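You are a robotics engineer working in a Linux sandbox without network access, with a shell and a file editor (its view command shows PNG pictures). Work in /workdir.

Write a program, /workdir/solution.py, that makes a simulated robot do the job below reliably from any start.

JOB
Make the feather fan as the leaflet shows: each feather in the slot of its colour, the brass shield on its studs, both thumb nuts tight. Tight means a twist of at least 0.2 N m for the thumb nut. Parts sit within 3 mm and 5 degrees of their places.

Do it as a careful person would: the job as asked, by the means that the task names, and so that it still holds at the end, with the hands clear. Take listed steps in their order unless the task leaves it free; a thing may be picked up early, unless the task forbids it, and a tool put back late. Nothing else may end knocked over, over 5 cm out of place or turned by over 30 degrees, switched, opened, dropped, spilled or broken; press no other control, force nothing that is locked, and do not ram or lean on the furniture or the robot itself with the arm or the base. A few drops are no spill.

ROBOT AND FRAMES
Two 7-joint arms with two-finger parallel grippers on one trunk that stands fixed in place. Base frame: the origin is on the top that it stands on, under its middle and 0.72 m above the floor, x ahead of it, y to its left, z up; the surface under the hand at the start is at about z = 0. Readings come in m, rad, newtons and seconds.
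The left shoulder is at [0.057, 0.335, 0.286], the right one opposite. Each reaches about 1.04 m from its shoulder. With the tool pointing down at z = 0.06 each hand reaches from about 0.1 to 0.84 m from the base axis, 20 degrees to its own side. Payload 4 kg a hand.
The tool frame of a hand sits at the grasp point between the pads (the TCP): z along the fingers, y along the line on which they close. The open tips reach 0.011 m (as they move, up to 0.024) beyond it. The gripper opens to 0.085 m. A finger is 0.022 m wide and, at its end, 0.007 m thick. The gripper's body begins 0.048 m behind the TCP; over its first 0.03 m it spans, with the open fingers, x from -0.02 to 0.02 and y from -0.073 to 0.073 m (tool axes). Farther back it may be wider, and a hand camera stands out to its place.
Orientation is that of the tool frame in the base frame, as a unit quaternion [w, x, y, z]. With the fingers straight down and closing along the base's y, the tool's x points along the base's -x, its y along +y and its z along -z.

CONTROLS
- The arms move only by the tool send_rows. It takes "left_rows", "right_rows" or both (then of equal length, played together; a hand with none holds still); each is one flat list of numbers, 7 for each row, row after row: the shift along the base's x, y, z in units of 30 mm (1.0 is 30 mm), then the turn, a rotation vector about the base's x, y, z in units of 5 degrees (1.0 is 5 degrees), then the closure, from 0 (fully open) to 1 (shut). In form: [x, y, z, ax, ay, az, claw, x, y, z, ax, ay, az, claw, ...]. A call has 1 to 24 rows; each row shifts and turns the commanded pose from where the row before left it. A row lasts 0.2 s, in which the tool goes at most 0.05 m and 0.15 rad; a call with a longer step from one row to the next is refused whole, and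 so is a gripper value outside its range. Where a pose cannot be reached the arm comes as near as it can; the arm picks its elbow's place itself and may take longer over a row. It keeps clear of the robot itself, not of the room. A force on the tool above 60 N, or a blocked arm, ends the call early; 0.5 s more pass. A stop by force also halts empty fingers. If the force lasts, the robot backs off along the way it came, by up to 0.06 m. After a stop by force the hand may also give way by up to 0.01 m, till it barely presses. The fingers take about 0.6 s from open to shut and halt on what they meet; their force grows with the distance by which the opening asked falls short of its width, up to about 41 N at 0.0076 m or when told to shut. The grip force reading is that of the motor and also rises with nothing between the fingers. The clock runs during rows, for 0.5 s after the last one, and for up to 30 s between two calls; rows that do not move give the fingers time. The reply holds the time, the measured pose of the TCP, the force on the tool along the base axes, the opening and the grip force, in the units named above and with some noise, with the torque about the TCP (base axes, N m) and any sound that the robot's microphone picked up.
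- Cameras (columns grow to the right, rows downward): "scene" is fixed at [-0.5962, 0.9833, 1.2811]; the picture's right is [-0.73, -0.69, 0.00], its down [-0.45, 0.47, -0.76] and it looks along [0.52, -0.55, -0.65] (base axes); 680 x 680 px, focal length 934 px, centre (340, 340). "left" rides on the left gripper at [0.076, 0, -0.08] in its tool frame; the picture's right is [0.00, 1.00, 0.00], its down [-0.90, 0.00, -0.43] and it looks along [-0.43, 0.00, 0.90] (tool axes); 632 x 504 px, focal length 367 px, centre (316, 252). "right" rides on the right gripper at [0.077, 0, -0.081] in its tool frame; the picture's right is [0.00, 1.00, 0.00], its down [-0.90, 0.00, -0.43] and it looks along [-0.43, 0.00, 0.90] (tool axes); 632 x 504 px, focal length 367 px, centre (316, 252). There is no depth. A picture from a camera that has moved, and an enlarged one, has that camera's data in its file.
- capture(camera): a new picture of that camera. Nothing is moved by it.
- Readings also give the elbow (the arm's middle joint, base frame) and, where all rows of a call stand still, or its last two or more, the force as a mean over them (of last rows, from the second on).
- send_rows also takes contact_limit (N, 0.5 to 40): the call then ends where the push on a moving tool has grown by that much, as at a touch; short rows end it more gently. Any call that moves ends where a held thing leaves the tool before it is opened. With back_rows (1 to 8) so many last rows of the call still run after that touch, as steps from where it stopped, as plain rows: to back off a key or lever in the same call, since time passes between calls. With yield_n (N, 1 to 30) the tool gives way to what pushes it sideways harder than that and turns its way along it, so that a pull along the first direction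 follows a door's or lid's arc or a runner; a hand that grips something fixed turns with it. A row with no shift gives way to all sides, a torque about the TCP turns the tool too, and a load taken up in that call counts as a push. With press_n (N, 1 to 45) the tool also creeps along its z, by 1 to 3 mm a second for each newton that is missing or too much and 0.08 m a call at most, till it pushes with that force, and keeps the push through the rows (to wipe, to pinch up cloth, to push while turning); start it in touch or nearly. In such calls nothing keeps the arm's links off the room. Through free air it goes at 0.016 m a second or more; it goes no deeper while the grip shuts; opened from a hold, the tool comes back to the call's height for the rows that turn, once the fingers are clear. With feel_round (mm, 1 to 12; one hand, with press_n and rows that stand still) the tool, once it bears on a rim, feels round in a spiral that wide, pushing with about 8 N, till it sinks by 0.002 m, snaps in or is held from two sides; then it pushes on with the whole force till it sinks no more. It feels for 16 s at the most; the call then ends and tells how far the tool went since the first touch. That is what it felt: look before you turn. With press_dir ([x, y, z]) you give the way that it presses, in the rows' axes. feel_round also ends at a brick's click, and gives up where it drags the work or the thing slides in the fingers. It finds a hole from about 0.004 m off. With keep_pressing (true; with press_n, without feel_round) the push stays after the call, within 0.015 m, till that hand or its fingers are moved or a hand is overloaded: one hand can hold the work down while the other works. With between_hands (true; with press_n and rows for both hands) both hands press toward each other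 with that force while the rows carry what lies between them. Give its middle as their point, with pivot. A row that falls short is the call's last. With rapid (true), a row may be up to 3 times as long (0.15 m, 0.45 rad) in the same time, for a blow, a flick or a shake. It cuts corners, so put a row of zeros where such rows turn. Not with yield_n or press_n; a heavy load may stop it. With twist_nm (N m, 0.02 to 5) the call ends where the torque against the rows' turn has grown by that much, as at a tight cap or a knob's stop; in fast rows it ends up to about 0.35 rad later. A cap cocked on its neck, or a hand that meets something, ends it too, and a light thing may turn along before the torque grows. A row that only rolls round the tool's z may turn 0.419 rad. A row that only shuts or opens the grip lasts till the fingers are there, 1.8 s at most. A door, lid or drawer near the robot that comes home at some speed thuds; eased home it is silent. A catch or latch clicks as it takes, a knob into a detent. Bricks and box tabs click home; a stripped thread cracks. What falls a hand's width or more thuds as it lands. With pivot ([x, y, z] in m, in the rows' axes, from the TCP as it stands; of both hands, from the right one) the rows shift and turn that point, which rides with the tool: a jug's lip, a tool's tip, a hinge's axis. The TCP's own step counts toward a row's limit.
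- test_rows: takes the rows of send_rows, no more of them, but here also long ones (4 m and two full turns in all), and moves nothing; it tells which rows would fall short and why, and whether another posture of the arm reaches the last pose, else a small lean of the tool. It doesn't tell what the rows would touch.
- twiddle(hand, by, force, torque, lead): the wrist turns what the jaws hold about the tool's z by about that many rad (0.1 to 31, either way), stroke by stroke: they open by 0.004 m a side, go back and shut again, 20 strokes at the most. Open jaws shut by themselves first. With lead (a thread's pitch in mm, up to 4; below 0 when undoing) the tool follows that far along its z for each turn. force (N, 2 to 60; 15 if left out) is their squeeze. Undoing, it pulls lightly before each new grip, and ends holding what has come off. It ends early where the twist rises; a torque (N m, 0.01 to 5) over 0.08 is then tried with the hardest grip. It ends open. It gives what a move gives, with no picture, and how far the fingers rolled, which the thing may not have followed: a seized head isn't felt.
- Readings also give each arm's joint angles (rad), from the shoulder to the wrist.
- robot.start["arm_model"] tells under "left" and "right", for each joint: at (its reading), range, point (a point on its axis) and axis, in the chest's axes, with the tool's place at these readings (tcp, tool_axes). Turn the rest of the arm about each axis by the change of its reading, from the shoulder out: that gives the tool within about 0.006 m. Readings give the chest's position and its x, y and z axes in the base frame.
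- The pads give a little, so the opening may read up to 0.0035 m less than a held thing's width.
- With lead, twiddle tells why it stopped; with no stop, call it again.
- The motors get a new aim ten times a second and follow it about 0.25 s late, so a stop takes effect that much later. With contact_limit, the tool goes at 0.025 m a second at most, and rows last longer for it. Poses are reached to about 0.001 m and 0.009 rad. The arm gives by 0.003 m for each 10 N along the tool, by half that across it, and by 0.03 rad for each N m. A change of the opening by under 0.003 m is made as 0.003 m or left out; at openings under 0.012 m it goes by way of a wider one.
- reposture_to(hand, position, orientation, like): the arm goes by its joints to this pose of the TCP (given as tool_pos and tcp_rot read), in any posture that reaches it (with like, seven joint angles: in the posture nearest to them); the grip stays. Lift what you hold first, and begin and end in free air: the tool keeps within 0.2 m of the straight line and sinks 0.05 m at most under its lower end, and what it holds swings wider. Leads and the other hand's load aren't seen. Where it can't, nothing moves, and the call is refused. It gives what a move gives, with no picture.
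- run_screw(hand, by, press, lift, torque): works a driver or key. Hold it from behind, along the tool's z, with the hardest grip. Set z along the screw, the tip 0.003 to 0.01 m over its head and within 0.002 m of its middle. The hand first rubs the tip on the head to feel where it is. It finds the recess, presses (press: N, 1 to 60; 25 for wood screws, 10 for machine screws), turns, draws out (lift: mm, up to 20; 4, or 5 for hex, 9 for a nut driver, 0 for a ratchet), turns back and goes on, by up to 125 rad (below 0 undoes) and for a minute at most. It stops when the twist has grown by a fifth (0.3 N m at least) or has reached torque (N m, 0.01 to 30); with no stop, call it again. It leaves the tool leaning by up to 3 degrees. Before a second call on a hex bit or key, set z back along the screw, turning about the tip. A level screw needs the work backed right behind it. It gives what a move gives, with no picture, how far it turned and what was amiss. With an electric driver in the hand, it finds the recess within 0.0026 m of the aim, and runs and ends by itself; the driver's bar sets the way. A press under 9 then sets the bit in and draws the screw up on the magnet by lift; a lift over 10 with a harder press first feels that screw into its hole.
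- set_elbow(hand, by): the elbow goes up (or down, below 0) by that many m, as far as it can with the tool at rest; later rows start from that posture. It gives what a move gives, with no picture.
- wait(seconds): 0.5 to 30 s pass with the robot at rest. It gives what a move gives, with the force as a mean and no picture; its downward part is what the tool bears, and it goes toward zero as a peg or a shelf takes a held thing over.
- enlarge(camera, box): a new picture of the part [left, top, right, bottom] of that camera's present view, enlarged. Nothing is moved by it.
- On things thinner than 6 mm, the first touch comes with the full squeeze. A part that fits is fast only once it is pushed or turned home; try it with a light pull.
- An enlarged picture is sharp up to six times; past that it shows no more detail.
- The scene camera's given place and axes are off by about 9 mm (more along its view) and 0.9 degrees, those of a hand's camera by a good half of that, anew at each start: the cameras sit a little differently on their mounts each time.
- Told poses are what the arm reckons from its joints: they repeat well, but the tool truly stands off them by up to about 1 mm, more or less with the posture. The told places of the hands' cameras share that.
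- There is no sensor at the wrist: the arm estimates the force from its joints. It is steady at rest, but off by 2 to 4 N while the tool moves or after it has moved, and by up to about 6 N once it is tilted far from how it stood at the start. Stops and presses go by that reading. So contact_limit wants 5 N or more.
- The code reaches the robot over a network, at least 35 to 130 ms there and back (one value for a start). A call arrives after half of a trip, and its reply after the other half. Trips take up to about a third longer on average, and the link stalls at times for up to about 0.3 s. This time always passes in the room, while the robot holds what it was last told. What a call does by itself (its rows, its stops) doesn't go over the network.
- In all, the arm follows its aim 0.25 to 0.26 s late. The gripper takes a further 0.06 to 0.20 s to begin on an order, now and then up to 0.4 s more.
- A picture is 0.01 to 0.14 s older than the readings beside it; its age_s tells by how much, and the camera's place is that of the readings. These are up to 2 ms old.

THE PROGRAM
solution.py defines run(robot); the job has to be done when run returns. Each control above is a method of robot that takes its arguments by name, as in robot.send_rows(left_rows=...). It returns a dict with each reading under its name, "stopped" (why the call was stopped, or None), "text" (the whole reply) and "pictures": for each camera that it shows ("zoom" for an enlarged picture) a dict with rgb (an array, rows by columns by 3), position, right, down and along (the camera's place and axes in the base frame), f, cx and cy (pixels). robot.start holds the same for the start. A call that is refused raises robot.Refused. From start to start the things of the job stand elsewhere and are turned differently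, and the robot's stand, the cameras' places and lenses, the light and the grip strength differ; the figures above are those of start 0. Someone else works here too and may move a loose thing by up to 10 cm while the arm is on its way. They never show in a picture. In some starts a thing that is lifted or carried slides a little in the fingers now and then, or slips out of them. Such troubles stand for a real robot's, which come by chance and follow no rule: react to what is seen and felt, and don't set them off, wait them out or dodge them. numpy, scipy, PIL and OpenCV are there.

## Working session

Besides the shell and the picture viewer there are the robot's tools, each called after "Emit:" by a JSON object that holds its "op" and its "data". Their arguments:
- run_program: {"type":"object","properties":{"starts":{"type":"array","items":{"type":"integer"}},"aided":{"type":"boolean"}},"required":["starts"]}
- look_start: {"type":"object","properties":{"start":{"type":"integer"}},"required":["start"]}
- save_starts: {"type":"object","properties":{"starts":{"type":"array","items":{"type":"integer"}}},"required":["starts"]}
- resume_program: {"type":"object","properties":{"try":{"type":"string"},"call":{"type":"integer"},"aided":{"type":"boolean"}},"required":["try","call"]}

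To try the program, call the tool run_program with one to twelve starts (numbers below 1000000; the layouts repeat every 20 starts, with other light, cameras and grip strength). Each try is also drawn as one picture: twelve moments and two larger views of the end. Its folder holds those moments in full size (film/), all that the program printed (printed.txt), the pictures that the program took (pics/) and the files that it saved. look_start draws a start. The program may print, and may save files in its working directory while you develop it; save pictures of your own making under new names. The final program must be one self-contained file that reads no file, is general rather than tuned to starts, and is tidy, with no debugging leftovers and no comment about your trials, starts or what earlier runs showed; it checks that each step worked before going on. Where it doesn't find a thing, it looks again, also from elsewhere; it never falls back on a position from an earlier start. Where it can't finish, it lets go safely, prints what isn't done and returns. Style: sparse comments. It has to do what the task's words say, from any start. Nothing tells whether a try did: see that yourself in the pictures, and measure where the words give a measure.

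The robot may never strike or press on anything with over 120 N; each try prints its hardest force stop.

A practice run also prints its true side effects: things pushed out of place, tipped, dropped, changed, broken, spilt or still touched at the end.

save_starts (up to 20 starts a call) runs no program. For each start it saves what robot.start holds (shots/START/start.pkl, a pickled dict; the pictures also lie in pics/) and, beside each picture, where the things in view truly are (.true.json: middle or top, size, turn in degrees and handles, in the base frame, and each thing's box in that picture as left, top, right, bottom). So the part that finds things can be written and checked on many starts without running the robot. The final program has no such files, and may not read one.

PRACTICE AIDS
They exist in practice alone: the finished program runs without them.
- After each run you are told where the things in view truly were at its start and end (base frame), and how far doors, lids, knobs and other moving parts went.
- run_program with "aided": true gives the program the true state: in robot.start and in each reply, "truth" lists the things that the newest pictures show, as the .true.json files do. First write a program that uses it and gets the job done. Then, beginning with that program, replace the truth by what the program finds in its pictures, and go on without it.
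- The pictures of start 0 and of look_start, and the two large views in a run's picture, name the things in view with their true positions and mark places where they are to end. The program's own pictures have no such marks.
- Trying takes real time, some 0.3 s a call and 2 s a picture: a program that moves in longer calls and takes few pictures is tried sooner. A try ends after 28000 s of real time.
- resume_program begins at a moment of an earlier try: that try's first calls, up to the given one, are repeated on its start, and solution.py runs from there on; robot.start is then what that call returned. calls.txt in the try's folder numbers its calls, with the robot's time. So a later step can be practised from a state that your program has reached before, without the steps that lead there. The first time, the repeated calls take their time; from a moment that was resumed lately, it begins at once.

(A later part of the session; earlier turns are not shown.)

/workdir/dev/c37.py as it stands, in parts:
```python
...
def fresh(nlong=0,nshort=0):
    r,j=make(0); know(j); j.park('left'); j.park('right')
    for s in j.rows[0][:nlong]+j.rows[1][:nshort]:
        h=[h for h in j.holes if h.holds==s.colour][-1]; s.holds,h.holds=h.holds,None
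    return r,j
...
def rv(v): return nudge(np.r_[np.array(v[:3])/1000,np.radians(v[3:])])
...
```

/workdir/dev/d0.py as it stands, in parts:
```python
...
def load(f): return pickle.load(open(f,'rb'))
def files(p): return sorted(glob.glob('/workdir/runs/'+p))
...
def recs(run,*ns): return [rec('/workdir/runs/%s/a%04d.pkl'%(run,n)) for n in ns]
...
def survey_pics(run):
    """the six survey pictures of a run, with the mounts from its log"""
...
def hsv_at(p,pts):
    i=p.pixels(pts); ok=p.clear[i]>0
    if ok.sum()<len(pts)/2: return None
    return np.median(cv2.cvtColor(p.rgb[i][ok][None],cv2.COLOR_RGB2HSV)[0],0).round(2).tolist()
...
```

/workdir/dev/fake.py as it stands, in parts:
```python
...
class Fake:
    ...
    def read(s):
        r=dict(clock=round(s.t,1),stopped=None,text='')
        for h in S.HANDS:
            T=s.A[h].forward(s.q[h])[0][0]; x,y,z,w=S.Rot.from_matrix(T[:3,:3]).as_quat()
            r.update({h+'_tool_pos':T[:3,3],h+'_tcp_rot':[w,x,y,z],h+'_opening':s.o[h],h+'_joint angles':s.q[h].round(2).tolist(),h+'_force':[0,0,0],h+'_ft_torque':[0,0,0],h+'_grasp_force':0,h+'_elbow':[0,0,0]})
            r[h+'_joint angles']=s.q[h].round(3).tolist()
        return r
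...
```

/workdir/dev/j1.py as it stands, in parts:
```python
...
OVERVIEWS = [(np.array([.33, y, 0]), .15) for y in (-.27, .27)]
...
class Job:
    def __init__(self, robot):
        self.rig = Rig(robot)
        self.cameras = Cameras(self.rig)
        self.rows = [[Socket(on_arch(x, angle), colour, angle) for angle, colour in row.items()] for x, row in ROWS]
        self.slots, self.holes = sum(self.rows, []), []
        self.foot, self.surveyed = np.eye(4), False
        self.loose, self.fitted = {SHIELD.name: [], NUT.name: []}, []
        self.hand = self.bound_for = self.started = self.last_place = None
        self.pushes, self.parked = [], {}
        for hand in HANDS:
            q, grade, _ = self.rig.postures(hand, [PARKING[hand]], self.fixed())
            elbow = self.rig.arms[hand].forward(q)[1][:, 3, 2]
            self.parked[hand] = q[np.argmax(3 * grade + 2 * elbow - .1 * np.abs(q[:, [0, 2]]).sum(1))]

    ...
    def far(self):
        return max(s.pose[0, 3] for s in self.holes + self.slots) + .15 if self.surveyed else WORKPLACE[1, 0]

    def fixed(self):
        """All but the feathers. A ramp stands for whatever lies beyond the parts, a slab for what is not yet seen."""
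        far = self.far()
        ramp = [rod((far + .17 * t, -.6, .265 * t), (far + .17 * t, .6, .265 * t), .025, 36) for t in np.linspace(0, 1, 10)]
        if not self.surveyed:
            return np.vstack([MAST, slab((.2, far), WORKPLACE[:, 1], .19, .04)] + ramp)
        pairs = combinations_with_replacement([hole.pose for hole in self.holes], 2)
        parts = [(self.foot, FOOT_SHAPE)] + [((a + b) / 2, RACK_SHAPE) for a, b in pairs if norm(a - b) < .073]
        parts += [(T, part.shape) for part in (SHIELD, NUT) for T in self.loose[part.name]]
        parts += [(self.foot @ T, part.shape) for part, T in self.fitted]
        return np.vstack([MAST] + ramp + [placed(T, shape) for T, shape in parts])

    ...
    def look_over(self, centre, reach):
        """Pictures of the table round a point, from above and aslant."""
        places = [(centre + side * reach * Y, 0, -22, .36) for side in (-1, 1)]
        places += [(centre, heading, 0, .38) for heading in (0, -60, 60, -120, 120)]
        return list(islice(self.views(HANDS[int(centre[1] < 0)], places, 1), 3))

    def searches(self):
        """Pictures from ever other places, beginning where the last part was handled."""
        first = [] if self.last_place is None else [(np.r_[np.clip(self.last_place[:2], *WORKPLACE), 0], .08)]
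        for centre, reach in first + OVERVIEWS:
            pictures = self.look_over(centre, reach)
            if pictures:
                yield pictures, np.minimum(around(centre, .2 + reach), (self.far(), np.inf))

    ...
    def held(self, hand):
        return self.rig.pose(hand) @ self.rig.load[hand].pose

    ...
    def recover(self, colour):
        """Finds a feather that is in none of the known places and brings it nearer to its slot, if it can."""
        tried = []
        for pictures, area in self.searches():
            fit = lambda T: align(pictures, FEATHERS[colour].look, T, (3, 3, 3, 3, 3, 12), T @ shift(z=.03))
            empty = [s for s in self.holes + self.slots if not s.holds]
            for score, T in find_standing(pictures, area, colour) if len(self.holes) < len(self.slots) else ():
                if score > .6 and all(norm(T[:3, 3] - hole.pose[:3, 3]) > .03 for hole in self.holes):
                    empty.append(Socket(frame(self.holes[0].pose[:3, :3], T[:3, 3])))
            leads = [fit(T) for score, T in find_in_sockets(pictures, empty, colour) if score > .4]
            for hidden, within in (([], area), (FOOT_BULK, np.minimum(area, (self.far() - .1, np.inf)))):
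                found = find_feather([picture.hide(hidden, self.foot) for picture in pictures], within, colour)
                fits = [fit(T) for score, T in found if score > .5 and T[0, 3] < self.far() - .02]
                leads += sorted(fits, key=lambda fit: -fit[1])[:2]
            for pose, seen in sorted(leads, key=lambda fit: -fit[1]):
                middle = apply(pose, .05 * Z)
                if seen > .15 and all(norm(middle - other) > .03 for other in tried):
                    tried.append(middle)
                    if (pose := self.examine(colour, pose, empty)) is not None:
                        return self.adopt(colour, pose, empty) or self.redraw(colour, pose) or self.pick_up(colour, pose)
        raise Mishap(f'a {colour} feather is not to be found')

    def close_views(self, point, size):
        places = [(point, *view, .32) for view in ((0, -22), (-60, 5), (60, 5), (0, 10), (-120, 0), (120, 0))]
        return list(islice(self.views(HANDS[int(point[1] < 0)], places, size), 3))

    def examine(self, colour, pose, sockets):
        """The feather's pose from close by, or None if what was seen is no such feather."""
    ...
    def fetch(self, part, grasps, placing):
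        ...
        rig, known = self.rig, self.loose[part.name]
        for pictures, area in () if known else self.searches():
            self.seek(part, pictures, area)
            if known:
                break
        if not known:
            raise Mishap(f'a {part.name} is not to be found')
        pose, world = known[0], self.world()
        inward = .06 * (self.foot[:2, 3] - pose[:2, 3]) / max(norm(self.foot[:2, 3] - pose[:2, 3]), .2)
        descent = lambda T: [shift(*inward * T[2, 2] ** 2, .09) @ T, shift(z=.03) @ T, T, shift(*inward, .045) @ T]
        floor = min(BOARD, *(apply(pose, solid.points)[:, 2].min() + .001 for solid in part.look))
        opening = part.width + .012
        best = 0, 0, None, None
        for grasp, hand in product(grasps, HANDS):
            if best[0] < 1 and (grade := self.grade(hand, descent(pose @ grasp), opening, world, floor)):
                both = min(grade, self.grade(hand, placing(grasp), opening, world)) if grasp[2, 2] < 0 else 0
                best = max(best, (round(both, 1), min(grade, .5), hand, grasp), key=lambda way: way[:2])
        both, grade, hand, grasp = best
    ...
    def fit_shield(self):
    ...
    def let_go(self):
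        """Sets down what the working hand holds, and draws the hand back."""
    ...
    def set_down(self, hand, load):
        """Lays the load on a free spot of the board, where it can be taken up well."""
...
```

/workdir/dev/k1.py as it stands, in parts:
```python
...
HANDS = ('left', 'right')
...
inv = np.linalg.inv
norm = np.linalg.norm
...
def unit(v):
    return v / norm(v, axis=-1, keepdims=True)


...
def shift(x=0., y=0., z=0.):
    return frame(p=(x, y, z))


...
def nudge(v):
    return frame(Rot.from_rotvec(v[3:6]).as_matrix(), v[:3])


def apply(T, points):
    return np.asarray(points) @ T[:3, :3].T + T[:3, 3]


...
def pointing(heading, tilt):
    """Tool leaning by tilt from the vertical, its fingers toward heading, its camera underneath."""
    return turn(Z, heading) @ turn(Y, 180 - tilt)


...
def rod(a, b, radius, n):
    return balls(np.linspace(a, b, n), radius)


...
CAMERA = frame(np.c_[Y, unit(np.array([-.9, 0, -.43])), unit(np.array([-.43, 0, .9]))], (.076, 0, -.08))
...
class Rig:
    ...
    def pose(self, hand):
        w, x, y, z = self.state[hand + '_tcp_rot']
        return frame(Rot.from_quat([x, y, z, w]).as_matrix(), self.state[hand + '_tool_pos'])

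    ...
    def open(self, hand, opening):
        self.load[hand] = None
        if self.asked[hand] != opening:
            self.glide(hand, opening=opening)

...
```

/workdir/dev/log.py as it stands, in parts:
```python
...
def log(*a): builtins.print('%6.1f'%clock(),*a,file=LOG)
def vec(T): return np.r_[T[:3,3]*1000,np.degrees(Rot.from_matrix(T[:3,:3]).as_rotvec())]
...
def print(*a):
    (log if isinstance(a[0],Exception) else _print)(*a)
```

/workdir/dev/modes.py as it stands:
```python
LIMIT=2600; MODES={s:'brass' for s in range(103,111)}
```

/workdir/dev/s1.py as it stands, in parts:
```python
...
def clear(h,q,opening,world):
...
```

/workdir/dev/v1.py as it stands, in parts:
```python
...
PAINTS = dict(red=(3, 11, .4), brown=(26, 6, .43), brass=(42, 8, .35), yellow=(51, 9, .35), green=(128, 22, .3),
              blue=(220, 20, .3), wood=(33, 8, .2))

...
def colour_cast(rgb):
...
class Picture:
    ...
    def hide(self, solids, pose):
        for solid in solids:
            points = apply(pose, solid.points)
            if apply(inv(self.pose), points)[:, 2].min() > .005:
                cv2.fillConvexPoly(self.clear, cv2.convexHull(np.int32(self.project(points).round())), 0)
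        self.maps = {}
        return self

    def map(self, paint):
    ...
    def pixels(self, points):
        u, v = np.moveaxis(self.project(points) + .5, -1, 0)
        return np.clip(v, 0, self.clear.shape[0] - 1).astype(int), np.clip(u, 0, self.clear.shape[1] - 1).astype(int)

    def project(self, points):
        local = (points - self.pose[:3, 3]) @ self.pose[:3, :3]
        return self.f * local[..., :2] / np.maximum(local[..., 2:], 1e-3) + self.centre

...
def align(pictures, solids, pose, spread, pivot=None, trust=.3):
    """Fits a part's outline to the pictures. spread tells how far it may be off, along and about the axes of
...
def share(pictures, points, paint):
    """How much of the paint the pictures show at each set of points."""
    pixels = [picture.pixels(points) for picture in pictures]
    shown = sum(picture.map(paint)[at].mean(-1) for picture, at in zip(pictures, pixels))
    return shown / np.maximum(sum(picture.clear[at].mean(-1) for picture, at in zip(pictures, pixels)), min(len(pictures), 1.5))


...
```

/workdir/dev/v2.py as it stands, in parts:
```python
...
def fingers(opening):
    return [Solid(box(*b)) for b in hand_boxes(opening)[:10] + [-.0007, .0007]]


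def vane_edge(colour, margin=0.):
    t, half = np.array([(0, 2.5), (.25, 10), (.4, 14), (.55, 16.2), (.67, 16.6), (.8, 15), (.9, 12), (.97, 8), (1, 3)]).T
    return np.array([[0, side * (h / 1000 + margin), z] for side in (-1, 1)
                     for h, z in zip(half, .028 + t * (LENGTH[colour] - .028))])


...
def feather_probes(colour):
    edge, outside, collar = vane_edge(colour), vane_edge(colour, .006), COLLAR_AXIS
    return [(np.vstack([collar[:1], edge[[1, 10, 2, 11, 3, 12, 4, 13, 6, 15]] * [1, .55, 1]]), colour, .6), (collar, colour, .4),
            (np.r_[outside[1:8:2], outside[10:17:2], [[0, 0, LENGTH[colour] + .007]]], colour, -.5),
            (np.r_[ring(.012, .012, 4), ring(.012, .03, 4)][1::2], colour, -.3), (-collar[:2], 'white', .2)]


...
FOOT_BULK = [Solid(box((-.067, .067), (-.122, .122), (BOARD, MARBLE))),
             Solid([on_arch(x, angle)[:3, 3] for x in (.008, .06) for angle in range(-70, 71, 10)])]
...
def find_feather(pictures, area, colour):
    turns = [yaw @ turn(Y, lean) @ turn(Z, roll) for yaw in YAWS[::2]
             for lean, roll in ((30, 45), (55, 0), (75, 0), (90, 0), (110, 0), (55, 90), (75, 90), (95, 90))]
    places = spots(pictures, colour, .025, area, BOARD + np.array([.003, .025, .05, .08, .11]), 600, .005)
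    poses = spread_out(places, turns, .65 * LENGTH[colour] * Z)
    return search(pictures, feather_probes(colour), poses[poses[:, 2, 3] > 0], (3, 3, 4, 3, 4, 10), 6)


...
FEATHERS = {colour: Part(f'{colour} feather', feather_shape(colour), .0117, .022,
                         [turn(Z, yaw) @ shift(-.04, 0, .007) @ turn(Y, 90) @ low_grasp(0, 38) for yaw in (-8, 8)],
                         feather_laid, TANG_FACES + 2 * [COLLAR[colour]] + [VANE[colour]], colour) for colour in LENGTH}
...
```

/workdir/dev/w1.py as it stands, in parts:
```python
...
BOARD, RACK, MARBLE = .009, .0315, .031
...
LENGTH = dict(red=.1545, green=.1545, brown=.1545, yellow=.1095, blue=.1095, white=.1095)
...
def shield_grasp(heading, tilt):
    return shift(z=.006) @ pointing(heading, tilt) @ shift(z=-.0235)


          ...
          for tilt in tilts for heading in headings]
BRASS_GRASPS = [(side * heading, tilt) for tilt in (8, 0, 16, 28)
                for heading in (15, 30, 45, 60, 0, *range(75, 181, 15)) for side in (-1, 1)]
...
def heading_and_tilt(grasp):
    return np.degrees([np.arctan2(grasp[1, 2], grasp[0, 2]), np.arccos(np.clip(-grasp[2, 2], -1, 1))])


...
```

View /workdir/pics/m.png

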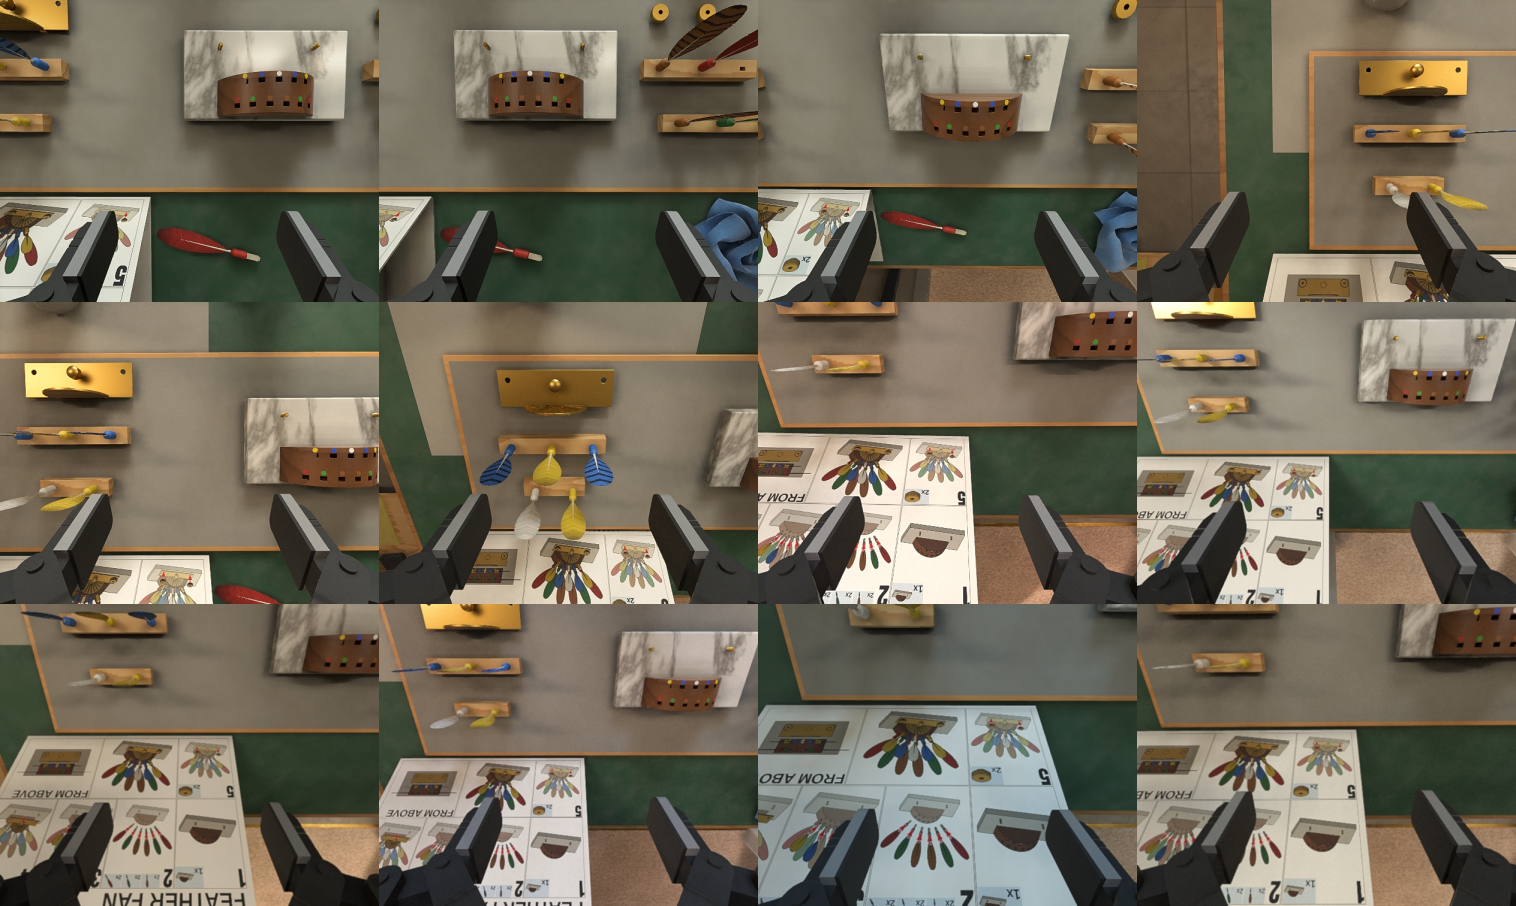

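```bash
cd /workdir/dev; python - <<'EOF'
exec(open('d0.py').read())
for d in files('02[78]_*'):
    run=os.path.basename(d); ps=survey_pics(run)
    g=np.array([[x,y,0] for x in np.linspace(.54,.66,6) for y in np.linspace(.0,.25,8)]); H=[]
    for p in ps:
        i=p.pixels(g); ok=p.clear[i]>0
        if ok.any(): H.append(cv2.cvtColor(p.rgb[i][ok][None],cv2.COLOR_RGB2HSV)[0])
    H=np.vstack(H); f=[hsv_at(p,apply(shift(.38,.357,RACK),feather_probes('green')[0][0])) for p in ps[3:]]
    print(run,len(H),np.percentile(H[:,0],[5,50,95]).round(),np.percentile(H[:,1],[5,50,95]).round(2),np.percentile(H[:,2],[5,50,95]).round(2),f[:2])
EOF
```

```text
027_start100 64 [136. 145. 151.] [0.25 0.28 0.34] [0.17 0.25 0.28] [None, [131.27999877929688, 0.44999998807907104, 0.2199999988079071]]
027_start101 53 [143. 147. 151.] [0.27 0.31 0.35] [0.2  0.22 0.25] [None, [132.0, 0.46000000834465027, 0.25]]
027_start102 60 [143. 151. 158.] [0.27 0.3  0.36] [0.19 0.24 0.27] [None, [130.2899932861328, 0.4699999988079071, 0.23000000417232513]]
027_start91 55 [141. 146. 148.] [0.27 0.31 0.35] [0.21 0.28 0.31] [None, [128.64999389648438, 0.4399999976158142, 0.30000001192092896]]
027_start92 63 [139. 145. 150.] [0.27 0.31 0.35] [0.16 0.23 0.25] [None, [129.97999572753906, 0.46000000834465027, 0.2199999988079071]]
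027_start93 59 [137. 146. 150.] [0.25 0.3  0.32] [0.23 0.28 0.31] [None, [129.55999755859375, 0.44999998807907104, 0.28999999165534973]]
027_start94 54 [138. 145. 151.] [0.26 0.31 0.35] [0.23 0.28 0.31] [None, [129.52000427246094, 0.4300000071525574, 0.3199999928474426]]
027_start95 69 [138. 146. 150.] [0.27 0.31 0.35] [0.16 0.21 0.24] [None, [130.38999938964844, 0.4699999988079071, 0.20999999344348907]]
027_start96 51 [143. 147. 150.] [0.28 0.31 0.35] [0.21 0.26 0.28] [None, [130.3300018310547, 0.44999998807907104, 0.27000001072883606]]
027_start97 55 [143. 148. 151.] [0.27 0.31 0.34] [0.18 0.23 0.27] [None, [130.6199951171875, 0.4699999988079071, 0.20999999344348907]]
027_start98 54 [142. 148. 154.] [0.27 0.31 0.35] [0.18 0.27 0.36] [None, [132.0, 0.46000000834465027, 0.23000000417232513]]
027_start99 58 [136. 143. 147.] [0.26 0.3  0.34] [0.2  0.25 0.28] [None, [127.75, 0.4399999976158142, 0.30000001192092896]]
028_start103 60 [141. 150. 155.] [0.27 0.3  0.34] [0.22 0.27 0.29] [None, [130.27000427246094, 0.44999998807907104, 0.25999999046325684]]
028_start104 57 [142. 147. 151.] [0.26 0.3  0.33] [0.23 0.3  0.33] [None, [128.47999572753906, 0.44999998807907104, 0.27000001072883606]]
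028_start105 63 [138. 144. 149.] [0.26 0.3  0.35] [0.2  0.24 0.29] [None, [130.1300048828125, 0.46000000834465027, 0.23000000417232513]]
028_start106 64 [140. 150. 161.] [0.25 0.29 0.35] [0.23 0.31 0.35] [None, [130.16000366210938, 0.4300000071525574, 0.2800000011920929]]
028_start107 64 [134. 145. 149.] [0.26 0.29 0.34] [0.17 0.24 0.27] [None, [127.58999633789062, 0.46000000834465027, 0.23000000417232513]]
028_start108 49 [140. 152. 160.] [0.28 0.33 0.37] [0.18 0.24 0.26] [None, [135.3800048828125, 0.49000000953674316, 0.23000000417232513]]
028_start109 63 [143. 153. 162.] [0.27 0.32 0.36] [0.18 0.22 0.25] [None, [131.67999267578125, 0.4699999988079071, 0.2199999988079071]]
028_start110 55 [141. 146. 151.] [0.26 0.3  0.33] [0.22 0.28 0.31] [None, [131.1999969482422, 0.44999998807907104, 0.25999999046325684]]
028_start111 51 [141. 150. 153.] [0.26 0.31 0.34] [0.22 0.28 0.3 ] [None, [132.19000244140625, 0.46000000834465027, 0.30000001192092896]]
028_start112 61 [143. 153. 162.] [0.27 0.31 0.35] [0.21 0.27 0.3 ] [None, [132.2899932861328, 0.46000000834465027, 0.25]]
028_start113 63 [141. 148. 151.] [0.27 0.31 0.35] [0.18 0.22 0.25] [None, [130.05999755859375, 0.46000000834465027, 0.20999999344348907]]
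028_start114 55 [142. 150. 156.] [0.26 0.3  0.34] [0.19 0.25 0.28] [None, [128.9199981689453, 0.44999998807907104, 0.25999999046325684]]
```

```bash
cd /workdir/dev; cat > ed.py <<'EOF'
def sub(f,a,b):
    s=open('/workdir/dev/'+f).read(); assert s.count(a)==1,(f,a,s.count(a)); open('/workdir/dev/'+f,'w').write(s.replace(a,b))
EOF
python - <<'EOF'
from ed import sub
sub('v1.py',"blue=(220, 20, .3), wood=(33, 8, .2))","blue=(220, 20, .3), wood=(33, 8, .2), table=(148, 22, .12))")
sub('j1.py',"self.pushes, self.parked = [], {}","self.lanes, self.pushes, self.parked = np.linspace(-.6, .6, 36), [], {}")
sub('j1.py',"ramp = [rod((far + .17 * t, -.6, .265 * t), (far + .17 * t, .6, .265 * t), .025, 36) for t in np.linspace(0, 1, 10)]",
 "ramp = [rod((far, y, 0), (far + .17, y, .265), .025, 10) for y in self.lanes]")
sub('j1.py',"for centre, reach in first + OVERVIEWS:","for centre, reach in first + OVERVIEWS + [((self.far() - .04) * X, .1)]:")
sub('j1.py','''            for hidden, within in (([], area), (FOOT_BULK, np.minimum(area, (self.far() - .1, np.inf)))):
                found = find_feather([picture.hide(hidden, self.foot) for picture in pictures], within, colour)
                fits = [fit(T) for score, T in found if score > .5 and T[0, 3] < self.far() - .02]
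''','''            on_table = lambda T: share(pictures, apply(T, vane_edge(colour, .008)), 'table') > .25
            beyond = np.c_[(far - .03, far + .15), area[:, 1]]
            for hidden, within in (([], area), ([], beyond), (FOOT_BULK, np.minimum(area, (far - .1, np.inf)))):
                found = find_feather([picture.hide(hidden, self.foot) for picture in pictures], within, colour)
                fits = [fit(T) for score, T in found if score > .5 and (T[0, 3] < far - .02 or on_table(T))]
''')
sub('j1.py',"        tried = []\n","        tried, far = [], self.far()\n")
sub('j1.py','''                    if (pose := self.examine(colour, pose, empty)) is not None:
''','''                    if (pose := self.examine(colour, pose, empty)) is not None:
                        if apply(pose, .015 * Z)[0] > far - .05:
                            self.open_lanes(colour, pose)
''')
sub('j1.py','''    def close_views(self, point, size):''','''    def open_lanes(self, colour, pose):
        """Takes the ramp away where nothing but the table, or this feather on it, is to be seen."""
        pictures = self.look_over(apply(pose, .015 * Z), .08)
        ground = np.array([np.linspace((self.far(), y, 0), (self.far() + .13, y, 0), 10) for y in self.lanes])
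        self.lanes = self.lanes[share(pictures, ground, 'table') + share(pictures, ground, colour) < .65]

    def close_views(self, point, size):''')
sub('w1.py',"return shift(z=.006) @ pointing(heading, tilt) @ shift(z=-.0235)","return shift(z=.0045 + .011 * np.sin(np.radians(max(tilt, 8)))) @ pointing(heading, tilt) @ shift(z=-.0235)")
sub('w1.py',"for tilt in (8, 0, 16, 28)","for tilt in (8, 0, 16, 28, 40, 50)")
sub('j1.py',"        inward = .06 * (self.foot[:2, 3] - pose[:2, 3]) / max(norm(self.foot[:2, 3] - pose[:2, 3]), .2)\n",
"        to_foot = (self.foot - pose)[:2, 3]\n        inward = .06 * unit(to_foot) if norm(to_foot) > .17 else -.01 * self.foot[:2, 0]\n")
EOF
./build.sh log.py start.py modes.py e24.py
cat > c76.py <<'EOF'
import sys; sys.argv=['','none']
exec(open('/workdir/dev/c37.py').read())
for v in ([278.1,-6.3,43.8,6.4,15.8,-6],[273.6,35.1,45.6,-3.7,22,13.4],[271.7,16.4,51.1,1,33.5,4.2],[256.3,-36.8,31.8,16.5,-.2,-4.9],[262.9,7.4,44.5,18,1.5,-11.9],[221.4,22.2,19.2,.5,-28,0],[272,75,50,0,30,0],[209,-290,17,0,0,0]):
    r,j=fresh(6,5); j.loose['shield']=[rv(v)]; r.want=.018; t=time.time(); S.DEV['job']=j; print(v)
    for k in range(3):
        try: j.fit_shield(); print('   ok',k,round(time.time()-t),[l for l in open('/tmp/f/log.txt') if 'seized' in l][-1].strip()); break
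        except Mishap as e:
            print('  ',e,round(time.time()-t))
            if not j.hand or not j.rig.load[j.hand]: break
            h=j.hand; L=j.rig.load[h]; print('   grasp',h,heading_and_tilt(inv(L.pose))); j.set_down(h,L); T=j.held(h); j.rig.load[h]=None; j.let_go(); j.loose['shield']=[T]; print('   laid',S.vec(T))
EOF
timeout 570 python c76.py | grep -v LOW
```

```text
1921 /workdir/solution.py
[278.1, -6.3, 43.8, 6.4, 15.8, -6]
   the shield has to be laid down and taken anew 6
   grasp left [-15.   27.9]
   laid [ 269.3 -134.9   10.2   -0.     0.1  -60.1]
   ok 1 14 64.2    seized left (45, 16) 0.018 0
[273.6, 35.1, 45.6, -3.7, 22, 13.4]
   the shield has to be laid down and taken anew 4
   grasp left [-15.  28.]
   laid [ 269.9 -114.8   10.1    0.     0.    90. ]
   ok 1 10 60.8    seized left (-15, 8) 0.018 0
[271.7, 16.4, 51.1, 1, 33.5, 4.2]
   the shield has to be laid down and taken anew 4
   grasp left [-15.  40.]
   laid [ 269.9 -114.8   10.     0.     0.    90. ]
   ok 1 10 63.9    seized left (-15, 8) 0.018 0
[256.3, -36.8, 31.8, 16.5, -0.2, -4.9]
   ok 0 5 33.3    seized right (-45, 16) 0.018 0
[262.9, 7.4, 44.5, 18, 1.5, -11.9]
   the shield has to be laid down and taken anew 4
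   grasp left [-15.   8.]
   laid [ 250.  -134.5   10.1    0.1    0.   -90. ]
   ok 1 15 69.4    seized left (45, 16) 0.018 0
[221.4, 22.2, 19.2, 0.5, -28, 0]
   the shield has to be laid down and taken anew 2
   grasp left [179.7   8.1]
   laid [ 250.  -134.7   10.1    0.     0.   -90. ]
   ok 1 9 74.3    seized left (45, 16) 0.018 0
[272, 75, 50, 0, 30, 0]
   the shield has to be laid down and taken anew 4
   grasp left [-15.  40.]
   laid [ 269.9 -114.8   10.     0.     0.    90. ]
   ok 1 12 65.4    seized left (-15, 8) 0.018 0
[209, -290, 17, 0, 0, 0]
   ok 0 4 37.2    seized left (-30, 8) 0.018 0
```

```bash
cd /workdir/dev; cat > c77.py <<'EOF'
exec(open('d0.py').read())
import re
def wide(run,names):
    line=[l for l in open('/workdir/runs/%s/log.txt'%run) if 'SURVEY' in l][0]
    ms=[np.array([float(v) for v in a.split(',')]) for a in re.findall(r'array\(\[([^\]]*)\]\)',line)[:2]]
    M={h:nudge(np.r_[m[:3]/1000,np.radians(m[3:])]) for h,m in zip(HANDS,ms)}; ps=[]; cast={}
    for f in [f for f in files(run+'/pics/*.png') if '000_' not in f][:6]: cast.setdefault(f[:-4].split('_')[-1],colour_cast(cv2.imread(f)[...,::-1]))
    for n in names:
        f='/workdir/runs/%s/pics/%s.png'%(run,n); d=json.load(open(f[:-3]+'json')); d['rgb']=cv2.imread(f)[...,::-1]; h=n.split('_')[-1]
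        p=Picture(d,h,M[h],cast[h]); p.hide(fingers(.085),p.told@inv(CAMERA)); ps.append(p)
    return ps
if __name__=='__main__':
  ps=wide('028_start111',('105_left','107_left','109_left')); far=.53
  for colour in LENGTH:
    t=time.time(); found=find_feather(ps,np.array([[.5,-.3],[.68,.3]]),colour)
    print(colour,round(time.time()-t,1),[('%.2f'%s,*vec(T)[:3].round(),'%.2f'%share(ps,apply(T,vane_edge(colour,.008)),'table'),'%.2f'%align(ps,FEATHERS[colour].look,T,(3,3,3,3,3,12),T@shift(z=.03))[1]) for s,T in found if s>.5])
  lanes=np.linspace(-.6,.6,36); ground=np.array([np.linspace((far,y,0),(far+.13,y,0),10) for y in lanes])
  print(np.c_[lanes,share(ps,ground,'table'),share(ps,ground,'red'),share(ps,ground,'white'),share(ps,ground,'green')][10:31].round(2).T)
EOF
python c77.py | sed 's/np.float64//g'
```

```text
red 1.7 [('1.20', (596.0), (71.0), (9.0), '0.98', '0.56'), ('0.93', (596.0), (69.0), (9.0), '0.71', '0.33'), ('0.93', (596.0), (68.0), (8.0), '0.77', '0.33'), ('0.93', (600.0), (69.0), (2.0), '0.67', '0.34'), ('0.73', (548.0), (-121.0), (4.0), '0.87', '0.25'), ('0.73', (550.0), (-77.0), (12.0), '0.81', '0.18')]
green 1.4 [('0.67', (580.0), (-272.0), (66.0), '0.05', '0.18'), ('0.62', (605.0), (-303.0), (37.0), '0.02', '0.12'), ('0.51', (626.0), (-316.0), (28.0), '0.05', '0.16')]
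brown 1.0 []
yellow 0.5 [('0.85', (551.0), (-257.0), (56.0), '0.02', '0.18'), ('0.84', (566.0), (-267.0), (46.0), '0.00', '0.23'), ('0.82', (537.0), (-244.0), (69.0), '0.00', '0.24'), ('0.81', (547.0), (-254.0), (59.0), '0.04', '0.22'), ('0.80', (554.0), (-247.0), (75.0), '0.07', '0.26'), ('0.78', (568.0), (-267.0), (50.0), '0.05', '0.19')]
blue 0.6 [('0.79', (574.0), (-285.0), (47.0), '0.00', '0.19'), ('0.73', (557.0), (-265.0), (67.0), '0.00', '0.35'), ('0.71', (581.0), (-313.0), (16.0), '0.00', '0.13'), ('0.69', (593.0), (-324.0), (7.0), '0.07', '0.25'), ('0.67', (565.0), (-300.0), (23.0), '0.04', '0.20'), ('0.66', (482.0), (342.0), (69.0), '0.05', '0.26')]
white 1.3 [('1.07', (505.0), (-268.0), (9.0), '0.00', '0.30'), ('1.06', (505.0), (-280.0), (7.0), '0.01', '0.28'), ('1.04', (504.0), (-140.0), (13.0), '0.00', '0.27'), ('1.02', (503.0), (-118.0), (17.0), '0.01', '0.24'), ('1.01', (502.0), (-177.0), (15.0), '0.19', '0.30'), ('1.00', (504.0), (-222.0), (12.0), '0.01', '0.28')]
[[-0.26 -0.22 -0.19 -0.15 -0.12 -0.09 -0.05 -0.02  0.02  0.05  0.09  0.12  0.15  0.19  0.22  0.26  0.29  0.33  0.36  0.39  0.43]
 [ 0.    0.04  0.    0.    0.    0.97  0.74  0.74  0.82  0.79  0.83  1.    1.    1.    1.    1.    0.73  0.26  0.34  0.    0.  ]
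 [ 0.    0.    0.02  0.01  0.    0.    0.21  0.21  0.05  0.12  0.    0.    0.    0.    0.    0.    0.    0.    0.    0.    0.  ]
 [ 0.09  0.33  0.04  0.41  0.61  0.01  0.    0.    0.04  0.    0.1   0.    0.    0.    0.    0.    0.    0.    0.    0.    0.  ]
 [ 0.    0.    0.    0.    0.    0.29  0.21  0.16  0.29  0.31  0.38  0.35  0.29  0.22  0.3   0.3   0.27  0.09  0.05  0.    0.  ]]
```

```bash
cd /workdir/dev; python - <<'EOF'
from ed import sub
sub('j1.py','''            on_table = lambda T: share(pictures, apply(T, vane_edge(colour, .008)), 'table') > .25
            beyond = np.c_[(far - .03, far + .15), area[:, 1]]
            for hidden, within in (([], area), ([], beyond), (FOOT_BULK, np.minimum(area, (far - .1, np.inf)))):
                found = find_feather([picture.hide(hidden, self.foot) for picture in pictures], within, colour)
                fits = [fit(T) for score, T in found if score > .5 and (T[0, 3] < far - .02 or on_table(T))]
''','''            near = lambda T: T[0, 3] < far - .02
            on_table = lambda T: share(pictures, apply(T, vane_edge(colour, .008)), 'table') > .25
            for hidden, within, likely in (([], area, near), ([], np.c_[(far - .03, far + .15), area[:, 1]], on_table),
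                                           (FOOT_BULK, np.minimum(area, (far - .1, np.inf)), near)):
                found = find_feather([picture.hide(hidden, self.foot) for picture in pictures], within, colour)
                fits = [fit(T) for score, T in found if score > .5 and likely(T)]
''')
sub('j1.py','''                        if apply(pose, .015 * Z)[0] > far - .05:
                            self.open_lanes(colour, pose)
''','''                        self.open_lanes(apply(pose, .015 * Z))
''')
sub('j1.py','''    def open_lanes(self, colour, pose):
        """Takes the ramp away where nothing but the table, or this feather on it, is to be seen."""
        pictures = self.look_over(apply(pose, .015 * Z), .08)
        ground = np.array([np.linspace((self.far(), y, 0), (self.far() + .13, y, 0), 10) for y in self.lanes])
        self.lanes = self.lanes[share(pictures, ground, 'table') + share(pictures, ground, colour) < .65]
''','''    def open_lanes(self, collar):
        """For a feather that lies beyond the parts: takes the ramp away where the bare table is seen."""
        if collar[0] > self.far() - .05 and (pictures := self.look_over(collar, .08)):
            ground = np.array([np.linspace((self.far(), y, 0), (self.far() + .13, y, 0), 10) for y in self.lanes])
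            self.lanes = self.lanes[(share(pictures, ground, 'table') < .45) & (np.abs(self.lanes - collar[1]) > .025)]
''')
EOF
cat > c78.py <<'EOF'
exec(open('c59.py').read().split("if __name__")[0])
# one record per search, with the true nuts of that moment
def cases():
    for run in ('028_start103','028_start106','028_start107','028_start109','028_start110','026_start88','026_start89','024_start66','027_start91'):
        last=None; odd=[]; k=0
        for l in open('/workdir/runs/%s/log.txt'%run):
            if 'ODD' in l: odd=[t for t in eval(l.split('ODD')[1]) if t[0]=='thumb nut']; k=0
            m=re.match(r' *([\d.]+) +align (\d+) find_nuts<seek',l)
            if m and m[1]!=last:
                last=m[1]; k+=1
                if odd and k==1 and float(last)<1000:
                    r=recs(run,int(m[2]))[0]; r['nuts']=odd; yield r
if __name__=='__main__':
  ims=[]; done=set()
  for r in cases():
    for t in r['nuts']:
        key=(r['f'][14:26],tuple(t[1]))
        if key in done or not (t[1][2]>.03 or t[3] not in (0,180)) or t[1][2]==.046: continue
        done.add(key); print(r['f'][14:],t)
        for p in (r['ps']*3)[:3]:
            im=np.clip(p.rgb*255*1.4,0,255).astype(np.uint8); c=p.project(np.array(t[1]))
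            ims.append(cv2.resize(cv2.getRectSubPix(im,(80,80),tuple(map(float,c))),None,fx=3,fy=3,interpolation=cv2.INTER_CUBIC))
  while len(ims)%6: ims.append(ims[0]*0)
  cv2.imwrite('/workdir/pics/m.png',np.vstack([np.hstack(ims[i:i+6]) for i in range(0,len(ims),6)])[...,::-1])
EOF
python c78.py
```

```text
028_start103/a0046.pkl ('thumb nut', [0.219, 0.145, 0.021], -147.0, 90)
028_start106/a0096.pkl ('thumb nut', [0.29, 0.039, 0.041], -61.0, 180)
028_start107/a0036.pkl ('thumb nut', [0.256, 0.14, 0.04], -76.0, 33)
028_start109/a0058.pkl ('thumb nut', [0.247, -0.093, 0.021], 146.0, 154)
028_start110/a0096.pkl ('thumb nut', [0.264, 0.041, 0.041], 28.0, 180)
028_start110/a0108.pkl ('thumb nut', [0.271, 0.036, 0.041], 40.0, 180)
026_start88/a0058.pkl ('thumb nut', [0.221, 0.157, 0.021], 93.0, 90)
026_start89/a0032.pkl ('thumb nut', [0.265, 0.055, 0.041], -98.0, 0)
026_start89/a0056.pkl ('thumb nut', [0.264, 0.056, 0.041], -99.0, 0)
026_start89/a0063.pkl ('thumb nut', [0.279, 0.057, 0.041], 112.0, 180)
```

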